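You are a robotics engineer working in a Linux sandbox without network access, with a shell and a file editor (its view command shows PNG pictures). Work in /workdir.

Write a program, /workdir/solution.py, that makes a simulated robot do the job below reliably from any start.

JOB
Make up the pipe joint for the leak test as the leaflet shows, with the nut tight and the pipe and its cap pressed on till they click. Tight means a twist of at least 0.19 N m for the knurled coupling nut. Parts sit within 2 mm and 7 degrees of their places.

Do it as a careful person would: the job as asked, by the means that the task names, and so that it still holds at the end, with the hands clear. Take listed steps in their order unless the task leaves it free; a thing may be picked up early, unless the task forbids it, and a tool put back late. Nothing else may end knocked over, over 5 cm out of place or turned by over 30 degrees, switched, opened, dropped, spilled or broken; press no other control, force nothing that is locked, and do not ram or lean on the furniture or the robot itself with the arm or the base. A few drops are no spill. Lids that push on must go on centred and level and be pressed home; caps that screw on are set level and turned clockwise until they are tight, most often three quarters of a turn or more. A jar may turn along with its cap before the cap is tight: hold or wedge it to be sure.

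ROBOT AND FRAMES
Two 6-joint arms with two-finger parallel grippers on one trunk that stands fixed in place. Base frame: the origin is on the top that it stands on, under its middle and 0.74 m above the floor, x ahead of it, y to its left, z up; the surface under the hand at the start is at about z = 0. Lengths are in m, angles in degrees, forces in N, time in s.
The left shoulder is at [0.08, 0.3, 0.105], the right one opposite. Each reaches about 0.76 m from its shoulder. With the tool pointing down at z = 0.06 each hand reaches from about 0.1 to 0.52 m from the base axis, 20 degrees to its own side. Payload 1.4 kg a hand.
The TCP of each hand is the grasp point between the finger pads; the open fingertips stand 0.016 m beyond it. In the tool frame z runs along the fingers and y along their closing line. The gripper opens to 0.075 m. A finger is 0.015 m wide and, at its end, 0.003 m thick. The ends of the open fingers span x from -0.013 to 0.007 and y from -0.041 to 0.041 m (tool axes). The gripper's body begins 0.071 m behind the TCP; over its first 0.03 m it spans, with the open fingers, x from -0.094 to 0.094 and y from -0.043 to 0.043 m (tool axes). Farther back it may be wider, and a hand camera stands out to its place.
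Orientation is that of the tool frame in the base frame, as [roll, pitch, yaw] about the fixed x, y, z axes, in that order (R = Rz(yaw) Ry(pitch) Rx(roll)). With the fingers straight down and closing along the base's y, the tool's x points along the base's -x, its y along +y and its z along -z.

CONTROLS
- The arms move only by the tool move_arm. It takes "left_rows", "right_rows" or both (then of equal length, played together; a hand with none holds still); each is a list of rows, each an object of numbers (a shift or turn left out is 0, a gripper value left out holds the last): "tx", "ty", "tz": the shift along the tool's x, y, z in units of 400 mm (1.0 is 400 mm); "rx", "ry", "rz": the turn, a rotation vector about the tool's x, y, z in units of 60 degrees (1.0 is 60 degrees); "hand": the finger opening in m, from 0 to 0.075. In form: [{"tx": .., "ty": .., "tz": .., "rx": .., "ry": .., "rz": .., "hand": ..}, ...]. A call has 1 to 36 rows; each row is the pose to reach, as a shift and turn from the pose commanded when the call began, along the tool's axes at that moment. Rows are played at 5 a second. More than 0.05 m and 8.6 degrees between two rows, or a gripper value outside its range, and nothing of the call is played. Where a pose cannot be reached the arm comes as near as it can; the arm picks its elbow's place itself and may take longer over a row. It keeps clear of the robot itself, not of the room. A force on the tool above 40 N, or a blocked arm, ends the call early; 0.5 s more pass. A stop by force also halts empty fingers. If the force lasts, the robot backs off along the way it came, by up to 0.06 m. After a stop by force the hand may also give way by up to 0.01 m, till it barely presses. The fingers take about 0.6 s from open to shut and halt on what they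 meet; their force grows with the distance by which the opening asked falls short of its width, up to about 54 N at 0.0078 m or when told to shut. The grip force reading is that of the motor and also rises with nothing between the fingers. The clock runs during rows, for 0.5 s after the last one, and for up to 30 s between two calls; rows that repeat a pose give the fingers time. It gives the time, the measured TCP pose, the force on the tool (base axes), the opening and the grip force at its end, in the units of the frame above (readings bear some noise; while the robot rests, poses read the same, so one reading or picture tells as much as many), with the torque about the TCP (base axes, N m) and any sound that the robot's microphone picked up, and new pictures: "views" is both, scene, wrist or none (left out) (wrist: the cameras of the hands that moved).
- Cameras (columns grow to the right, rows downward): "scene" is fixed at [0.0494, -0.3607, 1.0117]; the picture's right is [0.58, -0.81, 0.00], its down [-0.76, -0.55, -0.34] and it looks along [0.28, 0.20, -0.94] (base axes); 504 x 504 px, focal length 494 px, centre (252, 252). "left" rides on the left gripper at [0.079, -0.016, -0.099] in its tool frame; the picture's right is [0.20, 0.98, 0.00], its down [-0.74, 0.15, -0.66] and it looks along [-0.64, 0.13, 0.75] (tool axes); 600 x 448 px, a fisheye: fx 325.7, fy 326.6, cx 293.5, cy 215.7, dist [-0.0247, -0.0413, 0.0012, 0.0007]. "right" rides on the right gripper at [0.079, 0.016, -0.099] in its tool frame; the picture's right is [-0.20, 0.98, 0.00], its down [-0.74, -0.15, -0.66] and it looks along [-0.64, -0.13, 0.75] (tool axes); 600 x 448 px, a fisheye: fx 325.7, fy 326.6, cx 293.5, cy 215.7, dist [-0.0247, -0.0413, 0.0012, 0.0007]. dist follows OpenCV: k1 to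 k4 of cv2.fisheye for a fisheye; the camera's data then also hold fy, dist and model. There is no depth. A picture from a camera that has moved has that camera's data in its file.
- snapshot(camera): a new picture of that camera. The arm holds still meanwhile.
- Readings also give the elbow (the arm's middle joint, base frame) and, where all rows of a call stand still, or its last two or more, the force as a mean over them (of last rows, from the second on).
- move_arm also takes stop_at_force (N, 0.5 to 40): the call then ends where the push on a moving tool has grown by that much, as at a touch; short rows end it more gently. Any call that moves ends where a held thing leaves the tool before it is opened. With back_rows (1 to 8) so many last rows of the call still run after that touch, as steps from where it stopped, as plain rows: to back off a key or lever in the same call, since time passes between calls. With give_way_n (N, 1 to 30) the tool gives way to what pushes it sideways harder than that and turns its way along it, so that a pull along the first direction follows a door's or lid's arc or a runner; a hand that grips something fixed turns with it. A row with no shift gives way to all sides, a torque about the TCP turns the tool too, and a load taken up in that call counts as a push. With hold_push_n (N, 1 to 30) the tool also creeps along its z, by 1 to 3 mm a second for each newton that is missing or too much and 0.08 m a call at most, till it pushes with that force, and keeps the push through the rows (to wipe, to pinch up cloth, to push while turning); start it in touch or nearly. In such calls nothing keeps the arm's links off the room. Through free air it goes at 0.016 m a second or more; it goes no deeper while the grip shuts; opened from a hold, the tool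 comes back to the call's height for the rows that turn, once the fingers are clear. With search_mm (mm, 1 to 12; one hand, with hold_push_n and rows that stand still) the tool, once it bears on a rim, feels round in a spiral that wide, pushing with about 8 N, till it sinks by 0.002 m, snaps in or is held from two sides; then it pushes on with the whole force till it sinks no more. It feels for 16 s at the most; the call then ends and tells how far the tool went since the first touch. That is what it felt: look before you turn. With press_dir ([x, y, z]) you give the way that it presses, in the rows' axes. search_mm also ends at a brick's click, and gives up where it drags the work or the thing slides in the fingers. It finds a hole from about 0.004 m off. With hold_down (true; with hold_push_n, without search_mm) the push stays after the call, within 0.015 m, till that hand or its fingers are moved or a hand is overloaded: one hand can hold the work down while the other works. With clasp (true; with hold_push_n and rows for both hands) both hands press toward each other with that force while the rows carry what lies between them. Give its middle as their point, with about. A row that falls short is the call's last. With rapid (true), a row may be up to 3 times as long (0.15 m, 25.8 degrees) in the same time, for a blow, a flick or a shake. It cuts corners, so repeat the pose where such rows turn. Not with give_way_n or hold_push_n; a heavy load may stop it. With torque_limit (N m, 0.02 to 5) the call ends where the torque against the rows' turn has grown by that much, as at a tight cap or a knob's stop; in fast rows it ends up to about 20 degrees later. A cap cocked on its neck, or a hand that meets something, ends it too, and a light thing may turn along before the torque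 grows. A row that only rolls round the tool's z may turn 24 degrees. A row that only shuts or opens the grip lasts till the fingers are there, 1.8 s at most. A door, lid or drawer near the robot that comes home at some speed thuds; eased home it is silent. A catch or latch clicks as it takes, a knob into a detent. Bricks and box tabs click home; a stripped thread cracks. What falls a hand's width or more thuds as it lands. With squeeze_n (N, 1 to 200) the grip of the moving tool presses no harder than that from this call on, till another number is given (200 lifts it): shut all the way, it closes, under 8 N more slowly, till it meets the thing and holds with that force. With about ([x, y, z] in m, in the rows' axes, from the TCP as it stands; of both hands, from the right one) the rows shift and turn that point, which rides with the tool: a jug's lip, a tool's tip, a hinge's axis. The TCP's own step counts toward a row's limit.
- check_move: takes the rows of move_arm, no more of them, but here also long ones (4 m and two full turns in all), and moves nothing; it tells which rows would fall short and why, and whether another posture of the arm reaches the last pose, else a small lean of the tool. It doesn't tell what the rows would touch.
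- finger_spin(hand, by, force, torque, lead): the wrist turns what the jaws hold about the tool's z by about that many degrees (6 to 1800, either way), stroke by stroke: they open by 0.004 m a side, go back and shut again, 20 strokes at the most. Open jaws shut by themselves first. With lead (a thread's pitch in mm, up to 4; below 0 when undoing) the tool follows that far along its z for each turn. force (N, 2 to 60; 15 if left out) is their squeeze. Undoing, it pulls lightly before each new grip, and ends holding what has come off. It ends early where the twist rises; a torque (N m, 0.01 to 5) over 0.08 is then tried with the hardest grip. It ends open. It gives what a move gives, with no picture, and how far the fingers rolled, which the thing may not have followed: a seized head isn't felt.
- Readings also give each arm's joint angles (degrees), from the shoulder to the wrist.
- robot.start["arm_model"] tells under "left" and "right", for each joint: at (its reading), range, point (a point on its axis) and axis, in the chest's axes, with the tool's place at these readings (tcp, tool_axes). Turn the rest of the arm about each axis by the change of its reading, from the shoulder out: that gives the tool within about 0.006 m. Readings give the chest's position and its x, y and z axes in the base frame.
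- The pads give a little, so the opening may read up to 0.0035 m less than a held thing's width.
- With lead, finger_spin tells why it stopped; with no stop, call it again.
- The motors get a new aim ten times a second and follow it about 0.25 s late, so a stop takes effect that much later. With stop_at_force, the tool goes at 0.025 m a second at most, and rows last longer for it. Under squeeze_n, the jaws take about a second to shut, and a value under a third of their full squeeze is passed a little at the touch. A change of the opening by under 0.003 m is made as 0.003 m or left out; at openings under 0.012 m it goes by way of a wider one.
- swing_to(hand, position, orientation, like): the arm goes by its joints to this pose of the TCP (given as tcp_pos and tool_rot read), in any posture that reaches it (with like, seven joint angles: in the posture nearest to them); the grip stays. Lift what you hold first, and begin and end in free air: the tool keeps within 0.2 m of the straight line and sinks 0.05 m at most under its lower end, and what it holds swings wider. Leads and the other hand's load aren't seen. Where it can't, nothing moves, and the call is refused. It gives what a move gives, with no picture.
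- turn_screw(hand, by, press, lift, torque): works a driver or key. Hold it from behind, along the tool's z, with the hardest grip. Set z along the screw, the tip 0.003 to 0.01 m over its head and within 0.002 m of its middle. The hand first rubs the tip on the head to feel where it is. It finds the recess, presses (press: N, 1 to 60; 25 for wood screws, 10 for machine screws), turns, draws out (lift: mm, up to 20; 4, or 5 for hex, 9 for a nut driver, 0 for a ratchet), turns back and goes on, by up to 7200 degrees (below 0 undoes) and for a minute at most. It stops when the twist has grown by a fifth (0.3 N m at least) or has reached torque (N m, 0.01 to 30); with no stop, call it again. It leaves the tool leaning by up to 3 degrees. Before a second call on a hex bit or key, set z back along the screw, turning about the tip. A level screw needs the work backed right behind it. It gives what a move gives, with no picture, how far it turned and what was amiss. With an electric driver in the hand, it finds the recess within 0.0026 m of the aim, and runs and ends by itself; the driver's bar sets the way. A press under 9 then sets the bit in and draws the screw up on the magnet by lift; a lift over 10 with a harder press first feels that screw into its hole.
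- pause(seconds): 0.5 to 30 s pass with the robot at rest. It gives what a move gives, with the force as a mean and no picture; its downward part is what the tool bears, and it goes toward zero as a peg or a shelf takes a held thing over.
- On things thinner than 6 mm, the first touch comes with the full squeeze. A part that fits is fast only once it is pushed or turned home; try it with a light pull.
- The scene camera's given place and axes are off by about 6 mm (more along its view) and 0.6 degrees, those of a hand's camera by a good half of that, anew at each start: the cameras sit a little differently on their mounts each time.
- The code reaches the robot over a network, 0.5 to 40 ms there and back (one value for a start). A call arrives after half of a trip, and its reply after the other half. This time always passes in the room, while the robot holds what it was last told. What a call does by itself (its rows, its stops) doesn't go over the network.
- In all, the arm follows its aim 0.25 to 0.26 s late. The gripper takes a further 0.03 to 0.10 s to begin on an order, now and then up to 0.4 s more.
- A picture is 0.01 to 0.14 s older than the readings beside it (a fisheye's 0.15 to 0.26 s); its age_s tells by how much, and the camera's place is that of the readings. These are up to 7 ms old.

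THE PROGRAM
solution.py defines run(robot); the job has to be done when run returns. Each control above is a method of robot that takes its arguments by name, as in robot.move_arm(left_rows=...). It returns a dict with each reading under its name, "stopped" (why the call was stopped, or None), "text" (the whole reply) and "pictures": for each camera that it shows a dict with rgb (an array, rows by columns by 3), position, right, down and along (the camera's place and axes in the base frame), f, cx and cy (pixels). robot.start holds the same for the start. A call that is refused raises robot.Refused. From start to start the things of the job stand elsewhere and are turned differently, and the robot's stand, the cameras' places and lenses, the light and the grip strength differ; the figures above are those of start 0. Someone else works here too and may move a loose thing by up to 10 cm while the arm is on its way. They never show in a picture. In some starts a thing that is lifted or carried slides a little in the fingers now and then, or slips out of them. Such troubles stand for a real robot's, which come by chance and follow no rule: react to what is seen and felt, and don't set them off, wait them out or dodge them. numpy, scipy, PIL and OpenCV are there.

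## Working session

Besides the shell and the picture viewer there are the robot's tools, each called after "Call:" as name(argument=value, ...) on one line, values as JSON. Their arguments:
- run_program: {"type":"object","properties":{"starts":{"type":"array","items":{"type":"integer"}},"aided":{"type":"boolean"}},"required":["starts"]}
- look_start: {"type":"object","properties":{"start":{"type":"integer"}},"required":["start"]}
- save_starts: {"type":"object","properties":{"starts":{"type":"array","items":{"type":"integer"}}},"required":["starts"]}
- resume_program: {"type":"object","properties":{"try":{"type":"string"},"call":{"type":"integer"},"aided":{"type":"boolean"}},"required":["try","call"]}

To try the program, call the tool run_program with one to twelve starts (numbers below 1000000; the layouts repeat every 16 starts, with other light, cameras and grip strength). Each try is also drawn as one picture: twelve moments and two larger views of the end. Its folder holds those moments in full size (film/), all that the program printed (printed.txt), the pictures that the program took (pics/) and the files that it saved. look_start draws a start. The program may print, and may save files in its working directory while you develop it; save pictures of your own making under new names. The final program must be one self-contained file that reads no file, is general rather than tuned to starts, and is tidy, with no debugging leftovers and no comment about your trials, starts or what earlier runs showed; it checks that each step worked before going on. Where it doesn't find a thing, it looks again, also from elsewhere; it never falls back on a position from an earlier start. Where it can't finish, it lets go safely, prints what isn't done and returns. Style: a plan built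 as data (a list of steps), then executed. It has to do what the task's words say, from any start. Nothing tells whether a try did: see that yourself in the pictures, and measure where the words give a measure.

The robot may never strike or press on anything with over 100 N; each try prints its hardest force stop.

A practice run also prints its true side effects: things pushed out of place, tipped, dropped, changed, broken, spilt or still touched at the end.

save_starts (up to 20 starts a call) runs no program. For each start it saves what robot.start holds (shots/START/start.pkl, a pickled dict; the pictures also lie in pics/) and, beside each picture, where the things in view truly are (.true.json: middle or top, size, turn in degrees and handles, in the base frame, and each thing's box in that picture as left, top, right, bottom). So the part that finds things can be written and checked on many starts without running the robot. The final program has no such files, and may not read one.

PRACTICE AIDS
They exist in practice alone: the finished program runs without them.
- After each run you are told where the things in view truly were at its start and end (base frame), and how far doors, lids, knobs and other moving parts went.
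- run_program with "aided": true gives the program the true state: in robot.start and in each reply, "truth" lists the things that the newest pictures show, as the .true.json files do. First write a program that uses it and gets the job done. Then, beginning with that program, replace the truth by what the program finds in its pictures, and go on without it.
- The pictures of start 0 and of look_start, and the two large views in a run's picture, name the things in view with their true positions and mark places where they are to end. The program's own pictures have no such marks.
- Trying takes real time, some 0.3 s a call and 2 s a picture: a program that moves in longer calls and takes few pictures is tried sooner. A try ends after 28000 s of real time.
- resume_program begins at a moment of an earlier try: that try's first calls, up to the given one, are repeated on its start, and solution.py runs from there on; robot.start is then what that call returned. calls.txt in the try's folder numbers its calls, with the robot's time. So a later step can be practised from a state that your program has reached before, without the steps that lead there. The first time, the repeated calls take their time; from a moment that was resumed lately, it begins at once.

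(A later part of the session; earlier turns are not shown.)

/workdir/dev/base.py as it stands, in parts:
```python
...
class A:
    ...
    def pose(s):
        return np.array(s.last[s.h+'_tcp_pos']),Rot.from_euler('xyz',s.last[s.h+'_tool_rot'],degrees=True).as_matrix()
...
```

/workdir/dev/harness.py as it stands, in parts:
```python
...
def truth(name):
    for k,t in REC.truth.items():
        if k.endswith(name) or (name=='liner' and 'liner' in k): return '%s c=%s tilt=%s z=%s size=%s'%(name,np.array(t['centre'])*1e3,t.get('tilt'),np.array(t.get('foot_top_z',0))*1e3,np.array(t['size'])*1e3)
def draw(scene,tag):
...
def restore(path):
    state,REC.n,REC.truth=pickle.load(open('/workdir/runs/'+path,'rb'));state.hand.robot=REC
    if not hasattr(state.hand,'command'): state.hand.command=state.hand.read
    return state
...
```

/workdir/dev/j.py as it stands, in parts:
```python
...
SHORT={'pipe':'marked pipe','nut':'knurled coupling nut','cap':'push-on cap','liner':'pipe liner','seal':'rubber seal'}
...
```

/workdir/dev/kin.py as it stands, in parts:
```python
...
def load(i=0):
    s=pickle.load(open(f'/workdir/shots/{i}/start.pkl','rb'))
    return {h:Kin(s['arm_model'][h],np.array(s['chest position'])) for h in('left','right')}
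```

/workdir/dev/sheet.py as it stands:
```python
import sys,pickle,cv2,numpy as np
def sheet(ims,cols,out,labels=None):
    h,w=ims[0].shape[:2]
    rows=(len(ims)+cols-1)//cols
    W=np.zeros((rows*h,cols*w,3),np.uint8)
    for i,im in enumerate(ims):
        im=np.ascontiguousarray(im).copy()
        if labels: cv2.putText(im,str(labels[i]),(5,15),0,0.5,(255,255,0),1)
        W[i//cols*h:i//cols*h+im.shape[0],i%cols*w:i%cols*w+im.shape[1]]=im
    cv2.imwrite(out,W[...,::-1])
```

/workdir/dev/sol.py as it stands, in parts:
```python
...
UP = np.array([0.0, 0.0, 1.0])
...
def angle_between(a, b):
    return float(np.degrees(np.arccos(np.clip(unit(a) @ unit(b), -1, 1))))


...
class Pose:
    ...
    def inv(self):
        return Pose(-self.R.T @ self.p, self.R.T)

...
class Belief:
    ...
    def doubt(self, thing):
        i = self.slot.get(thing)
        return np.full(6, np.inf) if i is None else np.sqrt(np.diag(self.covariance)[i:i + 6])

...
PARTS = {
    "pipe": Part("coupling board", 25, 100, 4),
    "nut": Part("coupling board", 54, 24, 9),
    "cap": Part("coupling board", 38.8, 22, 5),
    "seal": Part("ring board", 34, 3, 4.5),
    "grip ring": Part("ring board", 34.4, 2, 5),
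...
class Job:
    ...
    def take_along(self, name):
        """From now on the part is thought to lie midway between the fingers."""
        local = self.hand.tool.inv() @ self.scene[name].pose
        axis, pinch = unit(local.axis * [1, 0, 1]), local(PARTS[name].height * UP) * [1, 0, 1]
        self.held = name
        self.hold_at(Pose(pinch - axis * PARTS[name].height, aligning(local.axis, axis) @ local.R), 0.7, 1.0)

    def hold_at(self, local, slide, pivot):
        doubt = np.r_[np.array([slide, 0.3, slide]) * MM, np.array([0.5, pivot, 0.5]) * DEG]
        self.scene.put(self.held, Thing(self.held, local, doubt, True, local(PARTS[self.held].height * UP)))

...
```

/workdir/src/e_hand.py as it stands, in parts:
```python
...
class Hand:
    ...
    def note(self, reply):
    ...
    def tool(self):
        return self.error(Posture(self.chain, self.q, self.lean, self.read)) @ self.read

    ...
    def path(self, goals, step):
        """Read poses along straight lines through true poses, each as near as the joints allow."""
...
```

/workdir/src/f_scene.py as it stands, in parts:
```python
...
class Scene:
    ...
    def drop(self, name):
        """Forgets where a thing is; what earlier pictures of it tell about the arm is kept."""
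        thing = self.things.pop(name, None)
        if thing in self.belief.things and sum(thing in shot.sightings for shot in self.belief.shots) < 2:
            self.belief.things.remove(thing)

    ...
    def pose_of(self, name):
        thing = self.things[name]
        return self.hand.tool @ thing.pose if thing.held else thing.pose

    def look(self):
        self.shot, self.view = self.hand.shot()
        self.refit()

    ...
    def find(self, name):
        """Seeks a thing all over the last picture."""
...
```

```bash
cd /workdir; cat src/g_job.py; cat dev/j.py dev/harness.py dev/build.py dev/lg.sh dev/ov.py dev/raw.py
```

```text
# ---------------------------------------------------------------- handling the parts

class Part:
    """How a part is held: its width, and the height on it that comes to lie depth beyond the TCP; all in mm."""

    def __init__(self, board, width, height, depth):
        self.board = board
        self.width, self.height, self.depth = width * MM, height * MM, depth * MM


PARTS = {
    "pipe": Part("coupling board", 25, 100, 4),
    "nut": Part("coupling board", 54, 24, 9),
    "cap": Part("coupling board", 38.8, 22, 5),
    "seal": Part("ring board", 34, 3, 4.5),
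    "grip ring": Part("ring board", 34.4, 2, 5),
    "liner": Part("ring board", 24.4, 26, 11),
    "thrust ring": Part("ring board", 33.7, 6, 7),
}
# Where the hand goes to look: heading, distance from the arm's base, height and tilt.
LOOKOUTS = {
    "stand": [(17, 0.22, 0.2, 12), (-5, 0.22, 0.2, 12), (40, 0.24, 0.2, 12), (15, 0.3, 0.2, 20)],
    "ring board": [(51, 0.31, 0.2, 15), (58, 0.35, 0.18, 18), (43, 0.36, 0.19, 18), (68, 0.3, 0.2, 15),
                   (33, 0.3, 0.2, 15), (50, 0.44, 0.18, 28), (50, 0.22, 0.2, 12)],
    "coupling board": [(-28, 0.23, 0.2, 12), (-36, 0.26, 0.2, 15), (-18, 0.27, 0.2, 15), (-50, 0.25, 0.2, 15),
                       (-5, 0.24, 0.2, 12), (-28, 0.36, 0.2, 22)],
}
SOCKET_TOP, PIPE_SEAT, PIPE_LENGTH = 0.085, 0.040, 0.120
TIP = 0.018
FINGER = np.array([(x, y, z) for z, back, y in ((18, -13, 3), (8, -20, 5), (-2, -26, 7), (-12, -33, 9), (-40, -48, 25))
                   for x in np.linspace(back, 7, 4) for y in (0, y)]) * MM
BODY = np.array([(x, y, -71) for x in np.linspace(-94, 94, 11) for y in (-43, -15, 15, 43)]) * MM


def gap(points, posts):
    """The least distance between points and upright posts."""
    across = np.linalg.norm(points[:, None, :2] - posts[:, :2], axis=-1) - posts[:, 2]
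    return np.maximum(across, points[:, 2:] - posts[:, 3]).min(initial=1.0)


class Job:
    def __init__(self, robot):
        self.hand = Hand(robot)
        self.scene = Scene(self.hand)
        self.fitted, self.held = [], None

    # ---- getting about

    def travel(self, goal, **options):
        """Goes to a pose, over whatever stands in the way."""
        hand, posts = self.hand, self.scene.posts()
        start = hand.tool
        hang = max(TIP, start.p[2] - self.scene.pose_of(self.held).p[2]) if self.held else TIP
        route = [start] + between(start, goal, 0.03)
        raised = []
        for pose in route:
            near = np.maximum(np.linalg.norm(pose.p[:2] - posts[:, :2], axis=1) - posts[:, 2] - 0.06, 0)
            floor = (posts[:, 3] - 1.2 * near).max(initial=0.02) + hang + 0.014
            raised.append(pose.shifted(max(0, floor - pose.p[2]) * UP))
        hand.move(*raised, goal, views="wrist", **options)

    def lookout(self, heading, distance, height, tilt):
        base = self.hand.chain.points[0] * [1, 1, 0]
        return Pose(base + turn(heading * DEG * UP) @ [distance, 0, height], facing(heading, tilt))

    def beside(self, place, back, height, tilt, swing=0):
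        heading = self.hand.heading_of(place) + swing
        return Pose(place * [1, 1, 0] + turn(heading * DEG * UP) @ [-back, 0, height], facing(heading, tilt))

    def look_from(self, goal):
        self.travel(goal)
        self.scene.look()

    # ---- finding

    def find_stand(self):
        hand, scene = self.hand, self.scene
        scene.look()
        hand.move(hand.tool.shifted(0.06 * UP), opening=WIDE)
        for lookout in LOOKOUTS["stand"]:
            self.look_from(self.lookout(*lookout))
            if scene.find("stand"):
                for view in ((0.03, 0.16, 10), (0.02, 0.15, 28), (0.02, 0.15, 15, 35)):
                    self.look_from(self.beside(scene["stand"].pose.p, *view))
                if scene.sees("stand"):
                    return
        raise Trouble("the stand was not found")

    def locate(self, name):
        """Finds a part afresh, together with its board and the parts that are still on it."""
        scene, board = self.scene, PARTS[name].board
        names = [board] + [n for n, part in PARTS.items() if part.board == board and n not in self.fitted]
        for n in names:
            scene.drop(n)
        for count, lookout in enumerate(LOOKOUTS[board]):
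            self.look_from(self.lookout(*lookout))
            for n in names:
                if n not in scene or (scene[n].support > 5 and not scene.sees(n) and scene[n].match < 0.4):
                    scene.find(n)
            if name in scene and count >= (1 if all(n in scene for n in names) else 2):
                return
        if name not in scene:
            raise Trouble(f"the {name} was not found")

    # ---- picking up

    def gripping(self, name, foot, swing, tilt, floor=-1.0):
        """The tool's pose for holding a part that stands at foot, with the fingertips clear of the floor."""
        part = PARTS[name]
        R = facing(self.hand.heading_of(foot) + swing, tilt)
        pose = Pose(foot + part.height * UP - part.depth * R[:, 2], R)
        return pose.shifted(max(0, floor + 0.002 - pose(FINGER)[:, 2].min()) * UP)

    def room(self, name):
        return min(WIDE, PARTS[name].width + 0.014)

    def grasp_pose(self, name, swing, tilt):
        foot = self.scene[name].pose.p
        return self.gripping(name, foot, swing, tilt, BOARD_TOP if foot[2] > BOARD_TOP / 2 else 0.0)

    def choose_grip(self, name, tried):
        """The swing and tilt that keep the hand clear of other things and reach both the part and the joint."""
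        hand, posts = self.hand, self.scene.posts(but=name)
        points = np.vstack([BODY] + [(FINGER + [0, opening / 2, 0]) * [1, side, 1]
                                     for opening in (self.room(name), PARTS[name].width) for side in (-1, 1)])
        mouth = self.scene["stand"].pose((SOCKET_TOP if name == "pipe" else PIPE_SEAT + PIPE_LENGTH) * UP)
        options = []
        for tilt in range(15, 46, 5):
            above = hand.reading_at(self.gripping(name, mouth + 0.012 * UP, 0, tilt), margin=4 * DEG)[2]
            for swing in range(-75, 76, 15):
                tight = max(0, 0.007 - gap(self.grasp_pose(name, swing, tilt)(points), posts))
                cost = tilt / 10 + abs(swing) / 25 + tight / MM + above / MM + 3 * sum(abs(swing - s) < 20 for s in tried)
                options.append((cost, swing, tilt))
        best = (np.inf,)
        for cost, swing, tilt in sorted(options):
            if cost < best[0]:
                miss = hand.reading_at(self.grasp_pose(name, swing, tilt).shifted(0.02 * UP), margin=4 * DEG)[2]
                best = min(best, (cost + miss / MM, swing, tilt))
        return best[1:]

    def straddle(self, name, swing, tilt):
        """Brings the open fingers down around a part; says whether it was there."""
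        hand, scene = self.hand, self.scene
        top = scene[name].shape.height - PARTS[name].height + 0.02
        self.look_from(self.grasp_pose(name, swing, tilt).shifted((top + 0.02) * UP))
        if not scene.sees(name):
            return False
        hand.ease(self.grasp_pose(name, swing, tilt).shifted(top * UP), step=0.008, opening=self.room(name), views="wrist")
        scene.look()
        if not scene.sees(name):
            return False
        for _ in range(3):
            hand.ease(self.grasp_pose(name, swing, tilt), step=0.004, views="wrist")
            scene.look()
            miss = self.grasp_pose(name, swing, tilt).minus(hand.tool)
            if np.abs(miss[:3]).max() < 0.8 * MM:
                break
        return scene.sees(name) and np.abs(miss[:3]).max() < 2.5 * MM

    def take_along(self, name):
        """From now on the part is thought to lie midway between the fingers."""
        local = self.hand.tool.inv() @ self.scene[name].pose
        axis, pinch = unit(local.axis * [1, 0, 1]), local(PARTS[name].height * UP) * [1, 0, 1]
        self.held = name
        self.hold_at(Pose(pinch - axis * PARTS[name].height, aligning(local.axis, axis) @ local.R), 0.7, 1.0)

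    def hold_at(self, local, slide, pivot):
        doubt = np.r_[np.array([slide, 0.3, slide]) * MM, np.array([0.5, pivot, 0.5]) * DEG]
        self.scene.put(self.held, Thing(self.held, local, doubt, True, local(PARTS[self.held].height * UP)))

    def look_at_held(self):
        """Looks anew at how the part lies in the fingers; says whether it is still there."""
        self.hold_at(self.scene[self.held].pose, 1.5, 3.0)
        self.scene.look()
        return self.scene[self.held].match > 0.4

    def close_on(self, name):
        if name == "seal":
            self.hand.grip(0.033)
        else:
            self.hand.grip(0)

    def pick(self, name):
        hand, scene, tried = self.hand, self.scene, []
        for _ in range(5):
            if name not in scene:
                self.locate(name)
            swing, tilt = self.choose_grip(name, tried)
            if self.straddle(name, swing, tilt):
                self.close_on(name)
                self.take_along(name)
                hand.ease(hand.tool.shifted(0.026 * UP), step=0.003, shake=2, views="wrist")
                scene.loosen([n for n in scene.things if n != "stand" and n not in self.fitted], spread(2, 0.5, 0.2, 1))
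                if self.look_at_held():
                    return
            tried.append(swing)
            self.held = None
            scene.drop(name)
            hand.grip(self.room(name))
            hand.shift(0.03 * UP, step=0.01)
            hand.grip(WIDE)
        raise Trouble(f"the {name} could not be picked up")

    # ---- setting on

    def aim(self, onto, height, offset=(0, 0)):
        """The tool's pose that puts the held part's foot at that height on the axis of another thing."""
        local, base = self.scene[self.held].pose, self.scene[onto].pose
        heading = self.hand.heading_of(base.p)
        R = facing(heading, np.degrees(np.arctan2(-local.axis[0], -local.axis[2])))
        R = aligning(R @ local.axis, base.axis) @ R
        return Pose(base(height * UP) + turn(heading * DEG * UP) @ [*offset, 0] - R @ local.p, R)

    def foot_on(self, onto):
        """Where the held part's foot is, in another thing's frame."""
        return (self.scene[onto].pose.inv() @ self.scene.pose_of(self.held)).p

    def thread(self, onto, mouth, depth):
        """Carries the held part to a mouth at that height on another thing, and lowers it by depth."""
        hand, scene = self.hand, self.scene
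        self.travel(self.aim(onto, mouth + 0.014))
        if not self.look_at_held():
            raise Trouble(f"the {self.held} slipped out")
        for offset in np.array([(0, 0), (1.2, 0), (-1.2, 0), (0, 1), (0, -1), (2.4, 0), (-2.4, 0)]) * MM:
            for _ in range(3):
                hand.ease(self.aim(onto, mouth + 0.003, offset), steady=scene[self.held].pose.p, views="wrist")
                scene.look()
                if np.linalg.norm(self.aim(onto, mouth, offset).minus(hand.tool)[:2]) < 0.5 * MM:
                    break
            hand.ease(self.aim(onto, mouth - 0.006, offset), step=0.0015, steady=scene[self.held].pose.p, free=False, views="wrist")
            self.look_at_held()
            if self.foot_on(onto)[2] < mouth - 0.003:
                break
            hand.move(self.aim(onto, mouth + 0.005), step=0.004, views="wrist")
            self.look_at_held()
        else:
            raise Trouble(f"the {self.held} would not go on")
        hand.ease(self.aim(onto, mouth - depth), step=0.004, shake=2, steady=scene[self.held].pose.p, free=False, views="wrist")
        self.look_at_held()

    def press(self):
        """Presses the held part down till it clicks."""
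        hand = self.hand
        hand.sounds = ""
        for force in (3, 6, 10, 15, 20, 25, 30, 34):
            rest = hand.read if force == 3 else Pose(np.r_[rest.p[:2], hand.read.p[2]], rest.R)
            hand.play(between(hand.command, hand.loaded(rest, force), 0.003, 1 * DEG) + [hand.loaded(rest, force)])
            if hand.sounds:
                break
        hand.play(between(hand.command, Pose(np.r_[rest.p[:2], hand.read.p[2]], rest.R), 0.005, 2 * DEG))
        return hand.sounds

    def let_go(self, onto):
        hand, scene, name = self.hand, self.scene, self.held
        hand.grip(min(WIDE, PARTS[name].width + 0.02))
        self.held = None
        scene.drop(name)
        self.fitted.append(name)

    def view_joint(self):
        self.look_from(self.beside(self.scene["stand"].pose.p, 0.03, 0.2, 15))

    def fit_pipe(self):
        self.pick("pipe")
        self.thread("stand", SOCKET_TOP, SOCKET_TOP - PIPE_SEAT)
        self.press()
        self.let_go("stand")
        self.scene.put("pipe", Thing("pipe", self.scene["stand"].pose.shifted(PIPE_SEAT * UP), spread(0.4, 2, 0.6)))
        self.view_joint()

    def fit_ring(self, name, depth):
        self.pick(name)
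        self.thread("pipe", PIPE_LENGTH, depth)
        self.let_go("pipe")
        self.view_joint()


PLAN = [
    ("find the stand", Job.find_stand, ()),
    ("press the pipe into the socket", Job.fit_pipe, ()),
    ("put the seal over the pipe", Job.fit_ring, ("seal", 0.055)),
    ("put the thrust ring over the pipe", Job.fit_ring, ("thrust ring", 0.06)),
    ("put the grip ring over the pipe", Job.fit_ring, ("grip ring", 0.055)),
    ("put the nut over the pipe", Job.fit_ring, ("nut", 0.08)),
]
"""Runs the plan with logging: j.go FIRST LAST [checkpoint]"""
from harness import *
import harness as H
SHORT={'pipe':'marked pipe','nut':'knurled coupling nut','cap':'push-on cap','liner':'pipe liner','seal':'rubber seal'}
def tt(name):
    t=H.REC.truth.get(SHORT.get(name,name))
    return '' if t is None else 'T(%.0f %.0f z%.0f t%d y%.0f)'%(t['centre'][0]*1e3,t['centre'][1]*1e3,t['foot_top_z'][0]*1e3,t['tilt'],t['yaw'])
JOB=None
def hook():
    if hasattr(Scene,'_hooked'): return
    Scene._hooked=True
    look=Scene.look
    def look2(sc):
        look(sc);j=JOB
        extra=''
        if j and j.held and j.held in sc:
            onto='stand' if j.held=='pipe' else 'pipe';l=sc[j.held].pose
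            extra='HELD %s loc %s tilt %.1f foot %s %s'%(j.held,l(PARTS[j.held].height*UP)*1e3,angle_between(sc.pose_of(j.held).axis,UP),j.foot_on(onto)*1e3 if onto in sc else '',tt(j.held))
        say('    look',' '.join(f'{n[:6]}:{t.match:.2f}/{t.support:.0f}' for n,t in sc.things.items() if t.support>3 and t.kind!='board'),extra)
        draw(sc,'')
    Scene.look=look2
    def wrap(cls,name):
        f=getattr(cls,name)
        def g(s,*a,**k):
            r=f(s,*a,**k);say('  >',name,*[x for x in a if isinstance(x,(str,int,float))],'->',r if not isinstance(r,Pose) else '');return r
        setattr(cls,name,g)
    for n in ('find',): wrap(Scene,n)
    for n in ('choose_grip','straddle','press','pick'): wrap(Job,n)
def start(robot,cp=None):
    global JOB
    hook()
    JOB=restore(cp) if cp else Job(robot)
    return JOB
def go(robot,first='0',last='99',cp=None):
    job=start(robot,cp)
    for k,(text,fn,args) in enumerate(PLAN):
        if int(first)<=k<=int(last):
            say('=====',k,text)
            try: fn(job,*args)
            except Trouble as e:
                print('TROUBLE',k,e);say('TROUBLE',e);return
            say('   ',*[n+tt(n) for n in job.fitted]);checkpoint(job,str(k))
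import sys,os,pickle,time,traceback,importlib,re
import numpy as np, cv2
import sol
from sol import *
np.set_printoptions(precision=2,suppress=True,linewidth=200)
LOG=None
def say(*a):
    print(*a,file=LOG,flush=True)
U=np.array([1e3,1e3,1e3,1/DEG,1/DEG,1/DEG])
class Rec:
    def __init__(s,robot,n=0):
        s.robot=robot;s.start=robot.start;s.Refused=robot.Refused;s.n=n;s.truth={};s.log=[];s.keep(robot.start)
    def keep(s,r):
        for t in r.get('truth',[]) or []: s.truth[t['name']]=t
    def __getattr__(s,name):
        f=getattr(s.robot,name)
        def call(**kw):
            s.n+=1;r=f(**kw);s.keep(r)
            rr=dict(r);rr['pictures']={k:{**v,'rgb':cv2.imencode('.png',np.asarray(v['rgb']))[1]} for k,v in r.get('pictures',{}).items()}
            s.log.append((s.n,name,kw,rr))
            o={k:v for k,v in kw.items() if not k.endswith('rows')};rows=kw.get('right_rows')
            extra=' | '.join(l for l in r.get('text','').split('\n') if l and not re.match(r'(t:|left_|right_|chest|pict|Pict|truth|right joints allow)',l))
            say(f'#{s.n}',name,len(rows) if rows else '',o,('hand %.4f'%rows[-1]['hand']) if rows and 'hand' in rows[-1] else '','t',r.get('t'),r.get('right_tcp_pos'),'F',r.get('right_ft_force'),'T',r.get('right_ft_torque'),'o',r.get('right_opening'),r.get('right_gripper_force'),extra[:400])
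            return r
        return call
REC=None
def truth(name):
    for k,t in REC.truth.items():
        if k.endswith(name) or (name=='liner' and 'liner' in k): return '%s c=%s tilt=%s z=%s size=%s'%(name,np.array(t['centre'])*1e3,t.get('tilt'),np.array(t.get('foot_top_z',0))*1e3,np.array(t['size'])*1e3)
def draw(scene,tag):
    v=scene.view;k=1.5
    im=cv2.resize((255*(v.rgb/255.)**.7).astype(np.uint8),None,fx=k,fy=k,interpolation=cv2.INTER_CUBIC)
    P=scene.belief.in_view(scene.shot,v,scene.things.values())
    for t,p in P.items():
        v.blind=v.rim if t.held else v.rim|v.hand
        e,uv,n=v.outline(p,P.values())
        if len(e)<2: continue
        s,w=v.find_edges(e,uv,n,2)
        for u,ss,ww in zip(uv,s,w):
            cv2.circle(im,tuple(np.round(((u+.5)*k-.5)*16).astype(int)),8,(0,255,0) if ww>0.2 and abs(ss)<1 else (255,0,255),-1,cv2.LINE_AA,4)
    cv2.putText(im,f'{REC.n} {tag}',(5,20),0,.6,(255,255,0),2)
    cv2.imwrite(f'ov_{REC.n:03d}.jpg',im[:520,:,::-1],[cv2.IMWRITE_JPEG_QUALITY,90])
def report(scene,tag=''):
    say('   look',tag,'slack',scene.shot.slack*U,' '.join(f'{n}:{t.match:.2f}/{t.support:.0f}' for n,t in scene.things.items() if t.support>0))
    draw(scene,tag)
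def checkpoint(state,tag):
    h=state.hand;r=h.robot;h.robot=None;v=state.scene.view;state.scene.view=None
    pickle.dump((state,REC.n,REC.truth),open(f'cp_{tag}.pkl','wb'));h.robot=r;state.scene.view=v
    say('== checkpoint',tag,'call',REC.n);print('checkpoint',tag,REC.n)
def restore(path):
    state,REC.n,REC.truth=pickle.load(open('/workdir/runs/'+path,'rb'));state.hand.robot=REC
    if not hasattr(state.hand,'command'): state.hand.command=state.hand.read
    return state
def main(robot,script,args):
    global LOG,REC
    LOG=open('log.txt','w');REC=Rec(robot)
    try:
        name,_,fn=script.partition('.')
        getattr(importlib.import_module(name),fn or 'run')(REC,*args)
    except Exception:
        say(traceback.format_exc());print(traceback.format_exc()[-600:])
    pickle.dump((robot.start,REC.log),open('log.pkl','wb'))

class Replay:
    """Gives back the replies of a recorded run."""
    class Refused(Exception): pass
    def __init__(s,run):
        s.start,s.calls=pickle.load(open(f'/workdir/runs/{run}/log.pkl','rb'));s.i=0
    def __getattr__(s,name):
        def call(**kw):
            r=dict(s.calls[s.i][3]);s.i+=1
            r['pictures']={k:{**v,'rgb':cv2.imdecode(v['rgb'],1)} for k,v in r['pictures'].items()}
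            return r
        return call
import glob,sys
src=''.join(open(f).read() for f in sorted(glob.glob('/workdir/src/[a-z]_*.py')))
open('/workdir/dev/sol.py','w').write(src)
if len(sys.argv)>1 and sys.argv[1]=='final': open('/workdir/solution.py','w').write(src)
else:
    open('/workdir/solution.py','w').write(f'''import sys
sys.path.insert(0,'/workdir/dev')
def run(robot):
    import harness
    harness.main(robot,{sys.argv[1]!r},{sys.argv[2:]!r})
''')
cd /workdir/runs; d=${1:-$(ls | tail -1)}; echo $d; sed "s/'views': 'wrist'//; s/move_arm/mv/; s/size=[^]]*]//g; s/ T \[[^]]*\]//; s/ {} / /; s/  */ /g; s/; the commanded pose is now the measured one//" $d/log.txt
import sys,glob,cv2,os
from sheet import sheet
d=sorted(glob.glob('/workdir/runs/%03d_start%s'%(int(sys.argv[1].split('_')[0]),sys.argv[1].split('_')[1] if '_' in sys.argv[1] else '*')))[0]
a=sys.argv[2:];crop=False;raw=False
if a and a[0]=='c': crop=True;a=a[1:]
fs=[f'{d}/ov_{int(n):03d}.jpg' for n in a] or sorted(glob.glob(d+'/ov_*.jpg'))[-6:]
ims=[cv2.imread(f)[...,::-1] for f in fs]
if crop: sheet([i[100:500,250:650] for i in ims],4,'/workdir/pics/o.png',[os.path.basename(f) for f in fs])
else: sheet([cv2.resize(i,None,fx=.85,fy=.85,interpolation=cv2.INTER_AREA) for i in ims],2,'/workdir/pics/o.png')
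import sys,glob,cv2,os,numpy as np
from sheet import sheet
# raw.py run box k files...
d=sorted(glob.glob('/workdir/runs/%03d_start%s'%(int(sys.argv[1].split('_')[0]),sys.argv[1].split('_')[1] if '_' in sys.argv[1] else '*')))[0]
x0,y0,x1,y1=map(int,sys.argv[2].split(','));k=float(sys.argv[3])
fs=sorted(glob.glob(d+'/pics/*_right.png'))
if sys.argv[4:]: fs=[fs[int(i)] for i in sys.argv[4:]]
ims=[cv2.resize((255*(cv2.imread(f)[y0:y1,x0:x1,::-1]/255.)**.7).astype(np.uint8),None,fx=k,fy=k,interpolation=cv2.INTER_CUBIC) for f in fs]
sheet(ims,max(1,int(1650//ims[0].shape[1])),'/workdir/pics/o.png',[os.path.basename(f) for f in fs])
```

```bash
cd /workdir/dev; ls ../runs/022_start2 ../runs/022_start2/pics | head -150 | tr '\n' ' '; python ov.py 22 c 36 37 38 39 41 49 50 53
```

```text
../runs/022_start2: calls.txt cp_0.pkl cp_1.pkl cp_2.pkl film film.png log.pkl log.txt ov_000.jpg ov_002.jpg ov_003.jpg ov_004.jpg ov_005.jpg ov_006.jpg ov_007.jpg ov_008.jpg ov_009.jpg ov_010.jpg ov_011.jpg ov_013.jpg ov_014.jpg ov_015.jpg ov_016.jpg ov_017.jpg ov_018.jpg ov_026.jpg ov_027.jpg ov_028.jpg ov_029.jpg ov_030.jpg ov_031.jpg ov_032.jpg ov_033.jpg ov_035.jpg ov_036.jpg ov_037.jpg ov_038.jpg ov_039.jpg ov_041.jpg ov_042.jpg ov_043.jpg ov_044.jpg ov_045.jpg ov_046.jpg ov_048.jpg ov_049.jpg ov_050.jpg ov_051.jpg ov_052.jpg ov_053.jpg ov_054.jpg ov_055.jpg ov_056.jpg ov_057.jpg ov_058.jpg ov_059.jpg ov_060.jpg ov_061.jpg ov_062.jpg ov_063.jpg ov_064.jpg ov_065.jpg ov_066.jpg ov_067.jpg ov_068.jpg ov_069.jpg ov_070.jpg ov_071.jpg ov_072.jpg ov_073.jpg ov_074.jpg ov_075.jpg ov_076.jpg ov_077.jpg ov_078.jpg ov_079.jpg ov_080.jpg ov_081.jpg ov_082.jpg pics printed.txt solution.py  ../runs/022_start2/pics: 000_left.json 000_left.png 000_right.json 000_right.png 000_scene.json 000_scene.png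 002_right.json 002_right.png 003_right.json 003_right.png 005_right.json 005_right.png 006_right.json 006_right.png 007_right.json 007_right.png 009_right.json 009_right.png 010_right.json 010_right.png 012_right.json 012_right.png 013_right.json 013_right.png 015_right.json 015_right.png 017_right.json 017_right.png 019_right.json 019_right.png 020_right.json 020_right.png 022_right.json 022_right.png 023_right.json 023_right.png 025_right.json 025_right.png 035_right.json 035_right.png 037_right.json 037_right.png 038_right.json 038_right.png 040_right.json 040_right.png 041_right.json 041_right.png 043_right.json 043_right.png 044_right.json 044_right.png 046_right.json 046_right.png 048_right.json 048_right.png 050_right.json 050_right.png 051_right.json 051_right.png 053_right.json 053_right.png 054_right.json 054_right.png 057_right.json 
```

View /workdir/pics/o.png

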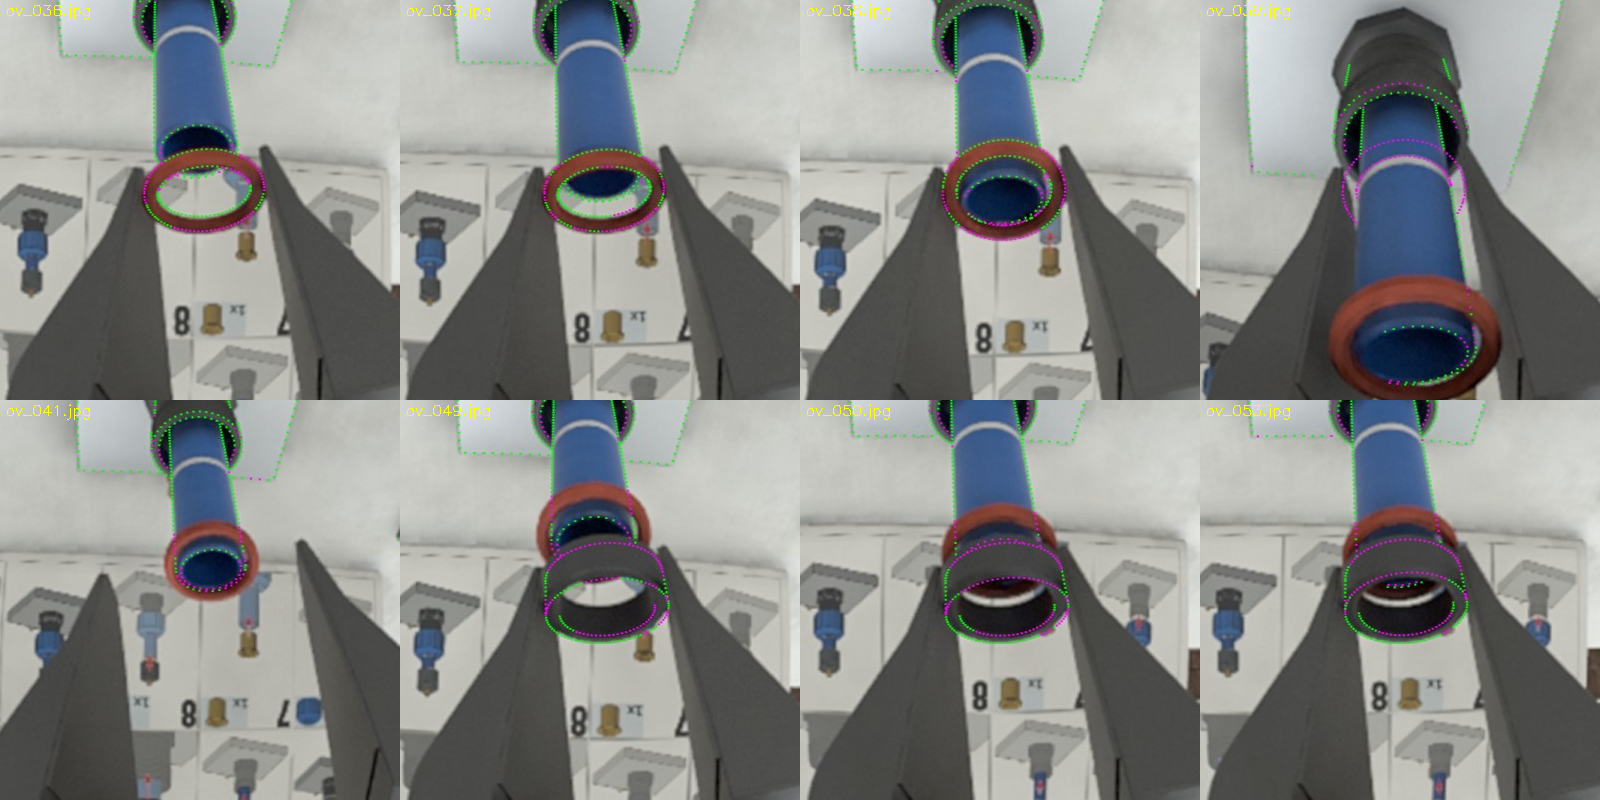

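```bash
cd /workdir/dev; cat > /tmp/q.py <<'E'
import pickle,sys
sys.path.insert(0,'/workdir/dev')
st,log=pickle.load(open('/workdir/runs/022_start2/log.pkl','rb'))
for n,name,kw,r in log:
    if n in (26,33,35,36,37,38,41,46,48,49,50):
        for t in r.get('truth',[]):
            if any(k in t['name'] for k in ('seal','thrust','marked')): print(n,t)
E
python /tmp/q.py | cut -c1-260; python ov.py 22 c 33 35 46 48
```

```text
26 {'name': 'rubber seal', 'centre': [0.35, 0.04, 0.023], 'size': [0.034, 0.034, 0.005], 'yaw': -90.0, 'tilt': 0, 'foot_top_z': [0.02, 0.025]}
26 {'name': 'thrust ring', 'centre': [0.35, 0.12, 0.022], 'size': [0.034, 0.034, 0.012], 'yaw': -90.0, 'tilt': 0, 'foot_top_z': [0.016, 0.028]}
26 {'name': 'marked pipe', 'centre': [0.367, -0.2, 0.1], 'size': [0.025, 0.025, 0.12], 'yaw': -43.0, 'tilt': 0, 'foot_top_z': [0.04, 0.16]}
33 {'name': 'rubber seal', 'centre': [0.35, 0.04, 0.023], 'size': [0.034, 0.034, 0.005], 'yaw': -90.0, 'tilt': 0, 'foot_top_z': [0.02, 0.025]}
33 {'name': 'thrust ring', 'centre': [0.35, 0.12, 0.022], 'size': [0.034, 0.034, 0.012], 'yaw': -90.0, 'tilt': 0, 'foot_top_z': [0.016, 0.028]}
33 {'name': 'marked pipe', 'centre': [0.367, -0.2, 0.1], 'size': [0.025, 0.025, 0.12], 'yaw': -43.0, 'tilt': 0, 'foot_top_z': [0.04, 0.16]}
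35 {'name': 'rubber seal', 'centre': [0.35, 0.04, 0.045], 'size': [0.034, 0.034, 0.005], 'yaw': -90.0, 'tilt': 0, 'foot_top_z': [0.042, 0.048]}
35 {'name': 'thrust ring', 'centre': [0.35, 0.12, 0.022], 'size': [0.034, 0.034, 0.012], 'yaw': -90.0, 'tilt': 0, 'foot_top_z': [0.016, 0.028]}
35 {'name': 'marked pipe', 'centre': [0.367, -0.2, 0.1], 'size': [0.025, 0.025, 0.12], 'yaw': -43.0, 'tilt': 0, 'foot_top_z': [0.04, 0.16]}
36 {'name': 'rubber seal', 'centre': [0.364, -0.199, 0.18], 'size': [0.034, 0.034, 0.005], 'yaw': -122.0, 'tilt': 1, 'foot_top_z': [0.177, 0.183]}
36 {'name': 'thrust ring', 'centre': [0.35, 0.12, 0.022], 'size': [0.034, 0.034, 0.012], 'yaw': -90.0, 'tilt': 0, 'foot_top_z': [0.016, 0.028]}
36 {'name': 'marked pipe', 'centre': [0.367, -0.2, 0.1], 'size': [0.025, 0.025, 0.12], 'yaw': -43.0, 'tilt': 0, 'foot_top_z': [0.04, 0.16]}
37 {'name': 'rubber seal', 'centre': [0.363, -0.201, 0.171], 'size': [0.034, 0.034, 0.005], 'yaw': -122.0, 'tilt': 0, 'foot_top_z': [0.168, 0.173]}
37 {'name': 'thrust ring', 'centre': [0.35, 0.12, 0.022], 'size': [0.034, 0.034, 0.012], 'yaw': -90.0, 'tilt': 0, 'foot_top_z': [0.016, 0.028]}
37 {'name': 'marked pipe', 'centre': [0.367, -0.2, 0.1], 'size': [0.025, 0.025, 0.12], 'yaw': -43.0, 'tilt': 0, 'foot_top_z': [0.04, 0.16]}
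38 {'name': 'rubber seal', 'centre': [0.363, -0.2, 0.16], 'size': [0.034, 0.034, 0.005], 'yaw': -122.0, 'tilt': 13, 'foot_top_z': [0.153, 0.168]}
38 {'name': 'thrust ring', 'centre': [0.35, 0.12, 0.022], 'size': [0.034, 0.034, 0.012], 'yaw': -90.0, 'tilt': 0, 'foot_top_z': [0.016, 0.028]}
38 {'name': 'marked pipe', 'centre': [0.367, -0.2, 0.1], 'size': [0.025, 0.025, 0.12], 'yaw': -43.0, 'tilt': 0, 'foot_top_z': [0.04, 0.16]}
41 {'name': 'rubber seal', 'centre': [0.363, -0.2, 0.16], 'size': [0.034, 0.034, 0.005], 'yaw': -122.0, 'tilt': 13, 'foot_top_z': [0.153, 0.168]}
41 {'name': 'thrust ring', 'centre': [0.35, 0.12, 0.022], 'size': [0.034, 0.034, 0.012], 'yaw': -90.0, 'tilt': 0, 'foot_top_z': [0.016, 0.028]}
41 {'name': 'marked pipe', 'centre': [0.367, -0.2, 0.1], 'size': [0.025, 0.025, 0.12], 'yaw': -43.0, 'tilt': 0, 'foot_top_z': [0.04, 0.16]}
46 {'name': 'rubber seal', 'centre': [0.363, -0.2, 0.16], 'size': [0.034, 0.034, 0.005], 'yaw': -122.0, 'tilt': 13, 'foot_top_z': [0.153, 0.168]}
46 {'name': 'thrust ring', 'centre': [0.35, 0.12, 0.022], 'size': [0.034, 0.034, 0.012], 'yaw': -90.0, 'tilt': 0, 'foot_top_z': [0.016, 0.028]}
46 {'name': 'marked pipe', 'centre': [0.367, -0.2, 0.1], 'size': [0.025, 0.025, 0.12], 'yaw': -43.0, 'tilt': 0, 'foot_top_z': [0.04, 0.16]}
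48 {'name': 'rubber seal', 'centre': [0.363, -0.2, 0.16], 'size': [0.034, 0.034, 0.005], 'yaw': -122.0, 'tilt': 13, 'foot_top_z': [0.153, 0.168]}
48 {'name': 'thrust ring', 'centre': [0.351, 0.12, 0.049], 'size': [0.034, 0.034, 0.012], 'yaw': -90.0, 'tilt': 0, 'foot_top_z': [0.043, 0.055]}
48 {'name': 'marked pipe', 'centre': [0.367, -0.2, 0.1], 'size': [0.025, 0.025, 0.12], 'yaw': -43.0, 'tilt': 0, 'foot_top_z': [0.04, 0.16]}
49 {'name': 'rubber seal', 'centre': [0.363, -0.2, 0.16], 'size': [0.034, 0.034, 0.005], 'yaw': -122.0, 'tilt': 13, 'foot_top_z': [0.153, 0.168]}
49 {'name': 'thrust ring', 'centre': [0.366, -0.198, 0.179], 'size': [0.034, 0.034, 0.012], 'yaw': -142.0, 'tilt': 2, 'foot_top_z': [0.173, 0.186]}
49 {'name': 'marked pipe', 'centre': [0.367, -0.2, 0.1], 'size': [0.025, 0.025, 0.12], 'yaw': -43.0, 'tilt': 0, 'foot_top_z': [0.04, 0.16]}
50 {'name': 'rubber seal', 'centre': [0.363, -0.2, 0.16], 'size': [0.034, 0.034, 0.005], 'yaw': -122.0, 'tilt': 13, 'foot_top_z': [0.153, 0.168]}
50 {'name': 'thrust ring', 'centre': [0.363, -0.2, 0.173], 'size': [0.034, 0.034, 0.012], 'yaw': -143.0, 'tilt': 5, 'foot_top_z': [0.165, 0.181]}
50 {'name': 'marked pipe', 'centre': [0.367, -0.2, 0.1], 'size': [0.025, 0.025, 0.12], 'yaw': -43.0, 'tilt': 0, 'foot_top_z': [0.04, 0.16]}
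```

View /workdir/pics/o.png

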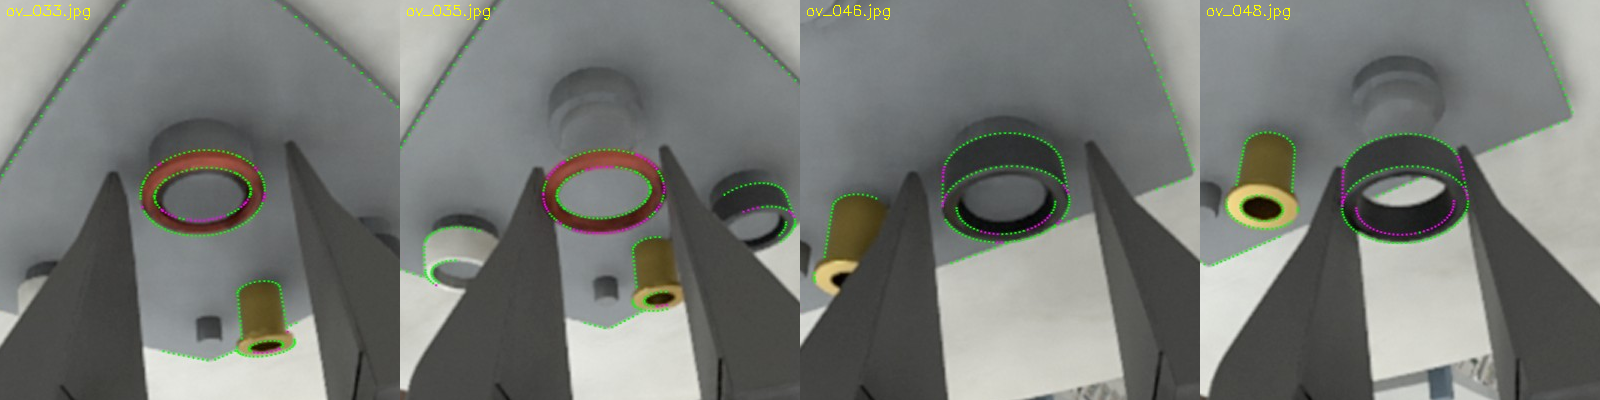

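```bash
cd /workdir/dev; cat > r1.py <<'E'
import harness as H, pickle,sys,os
from harness import *
import j
H.LOG=sys.stdout
os.makedirs('/tmp/w',exist_ok=True);os.chdir('/tmp/w')
st,log=pickle.load(open('/workdir/runs/022_start2/log.pkl','rb'))
L={n:r for n,_,_,r in log}
class R: n=0;truth={}
H.REC=R
def feed(job,n):
    r=dict(L[n]);r['pictures']={k:{**v,'rgb':cv2.imdecode(v['rgb'],1)} for k,v in r['pictures'].items()}
    job.hand.note(r);R.n=n
    for t in r.get('truth',[]): R.truth[t['name']]=t
job=restore('022_start2/cp_1.pkl');sc=job.scene;hand=job.hand
def show(name,tag=''):
    p=sc.pose_of(name);l=hand.tool.inv()@p;t=R.truth[j.SHORT.get(name,name)];h=t['size'][2]/2+(0.0005 if name=='seal' else 0)
    print(R.n,tag,name,'m %.2f'%sc[name].match,'loc',l(PARTS[name].height*UP)*1e3,'centre',p(h*UP)*1e3,'tilt %.1f'%angle_between(p.axis,UP),'truth',np.array(t['centre'])*1e3,t['tilt'],'pipe top',sc['pipe'].pose(0.12*UP)*1e3)
names=['ring board','seal','grip ring','liner','thrust ring']
for n in (27,28):
    feed(job,n);sc.look()
    for k in names:
        if k not in sc: sc.find(k)
for n in range(29,34):
    feed(job,n);sc.look();show('seal');print(sc.belief.doubt(sc['seal'])*U)
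feed(job,34);show('seal')
job.take_along('seal');show('seal')
job.hold_at(sc['seal'].pose,0.1,1)
for n in (35,36,37):
    feed(job,n);sc.look();show('seal');draw(sc,'')
job.held=None;sc.drop('seal')
for n in range(42,47):
    feed(job,n);sc.look();show('thrust ring');print(sc.belief.doubt(sc['thrust ring'])*U)
feed(job,47);job.take_along('thrust ring');show('thrust ring')
job.hold_at(sc['thrust ring'].pose,0.1,1)
for n in (48,49,50):
    feed(job,n);sc.look();show('thrust ring');draw(sc,'')
E
time python r1.py
```

```text
29  seal m 0.85 loc [11.93 -3.47 48.07] centre [353.27  35.71  23.38] tilt 0.2 truth [350.  40.  23.] 0 pipe top [ 367.1  -204.7   160.25]
[0.65 0.51 0.59 0.26 0.26 0.  ]
30  seal m 0.85 loc [ 7.49  0.94 27.21] centre [352.73  35.65  23.56] tilt 0.2 truth [350.  40.  23.] 0 pipe top [ 366.97 -204.62  160.2 ]
[0.56 0.46 0.48 0.24 0.24 0.  ]
31  seal m 0.83 loc [-0.61  1.04  7.3 ] centre [352.92  35.96  23.1 ] tilt 0.5 truth [350.  40.  23.] 0 pipe top [ 366.96 -204.57  160.18]
[0.51 0.43 0.41 0.21 0.22 0.  ]
32  seal m 0.84 loc [1.74 0.46 6.63] centre [352.73  35.93  23.17] tilt 0.6 truth [350.  40.  23.] 0 pipe top [ 366.92 -204.54  160.16]
[0.48 0.41 0.36 0.19 0.19 0.  ]
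33  seal m 0.84 loc [0.17 0.05 6.57] centre [352.84  35.99  23.05] tilt 0.7 truth [350.  40.  23.] 0 pipe top [ 366.94 -204.53  160.16]
[0.46 0.4  0.34 0.17 0.18 0.  ]
34  seal m 0.84 loc [ 0.12 -0.08  6.37] centre [352.84  35.99  23.05] tilt 0.7 truth [350.  40.  23.] 0 pipe top [ 366.94 -204.53  160.16]
34  seal m 0.00 loc [ 0.12 -0.    6.37] centre [352.78  36.05  23.05] tilt 0.7 truth [350.  40.  23.] 0 pipe top [ 366.94 -204.53  160.16]
35  seal m 0.78 loc [ 0.21 -0.03  6.48] centre [353.16  35.91  45.36] tilt 0.7 truth [350.  40.  45.] 0 pipe top [ 366.92 -204.47  160.14]
36  seal m 0.61 loc [ 0.26 -0.01  6.54] centre [ 363.55 -203.98  179.89] tilt 1.4 truth [ 364. -199.  180.] 1 pipe top [ 367.06 -204.44  160.1 ]
37  seal m 0.67 loc [ 0.27 -0.06  6.57] centre [ 362.74 -205.01  170.68] tilt 0.7 truth [ 363. -201.  171.] 0 pipe top [ 367.03 -204.43  160.12]
42  thrust ring m 0.93 loc [13.73  4.59 52.68] centre [353.33 115.92  21.69] tilt 0.2 truth [350. 120.  22.] 0 pipe top [ 367.02 -204.42  160.1 ]
[0.44 0.46 0.42 0.24 0.24 0.  ]
43  thrust ring m 0.87 loc [ 6.91 -0.07 32.18] centre [353.51 115.93  21.66] tilt 0.2 truth [350. 120.  22.] 0 pipe top [ 367.09 -204.41  160.1 ]
[0.41 0.44 0.4  0.22 0.22 0.  ]
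44  thrust ring m 0.83 loc [ 0.75 -0.48  6.61] centre [353.74 116.05  21.55] tilt 0.0 truth [350. 120.  22.] 0 pipe top [ 367.17 -204.4   160.11]
[0.4  0.42 0.38 0.21 0.2  0.  ]
45  thrust ring m 0.88 loc [-0.52 -0.01  9.49] centre [353.93 116.17  21.46] tilt 0.1 truth [350. 120.  22.] 0 pipe top [ 367.23 -204.4   160.12]
[0.38 0.39 0.36 0.18 0.18 0.  ]
46  thrust ring m 0.83 loc [0.53 0.7  8.29] centre [353.93 116.24  21.41] tilt 0.2 truth [350. 120.  22.] 0 pipe top [ 367.23 -204.38  160.12]
[0.36 0.37 0.34 0.16 0.16 0.  ]
47  thrust ring m 0.00 loc [0.1  0.   8.09] centre [354.54 116.01  21.41] tilt 0.2 truth [350. 120.  22.] 0 pipe top [ 367.23 -204.38  160.12]
48  thrust ring m 0.63 loc [ 0.19 -0.14  8.17] centre [354.89 116.29  48.97] tilt 1.0 truth [351. 120.  49.] 0 pipe top [ 367.24 -204.36  160.12]
49  thrust ring m 0.43 loc [ 0.21 -0.12  8.21] centre [ 367.11 -202.77  178.55] tilt 0.7 truth [ 366. -198.  179.] 2 pipe top [ 367.2  -204.34  160.09]
50  thrust ring m 0.39 loc [ 0.19 -0.11  8.23] centre [ 364.44 -204.45  172.78] tilt 5.8 truth [ 363. -200.  173.] 5 pipe top [ 367.16 -204.32  160.08]
real	0m12.162s
user	0m12.126s
sys	0m0.250s
```

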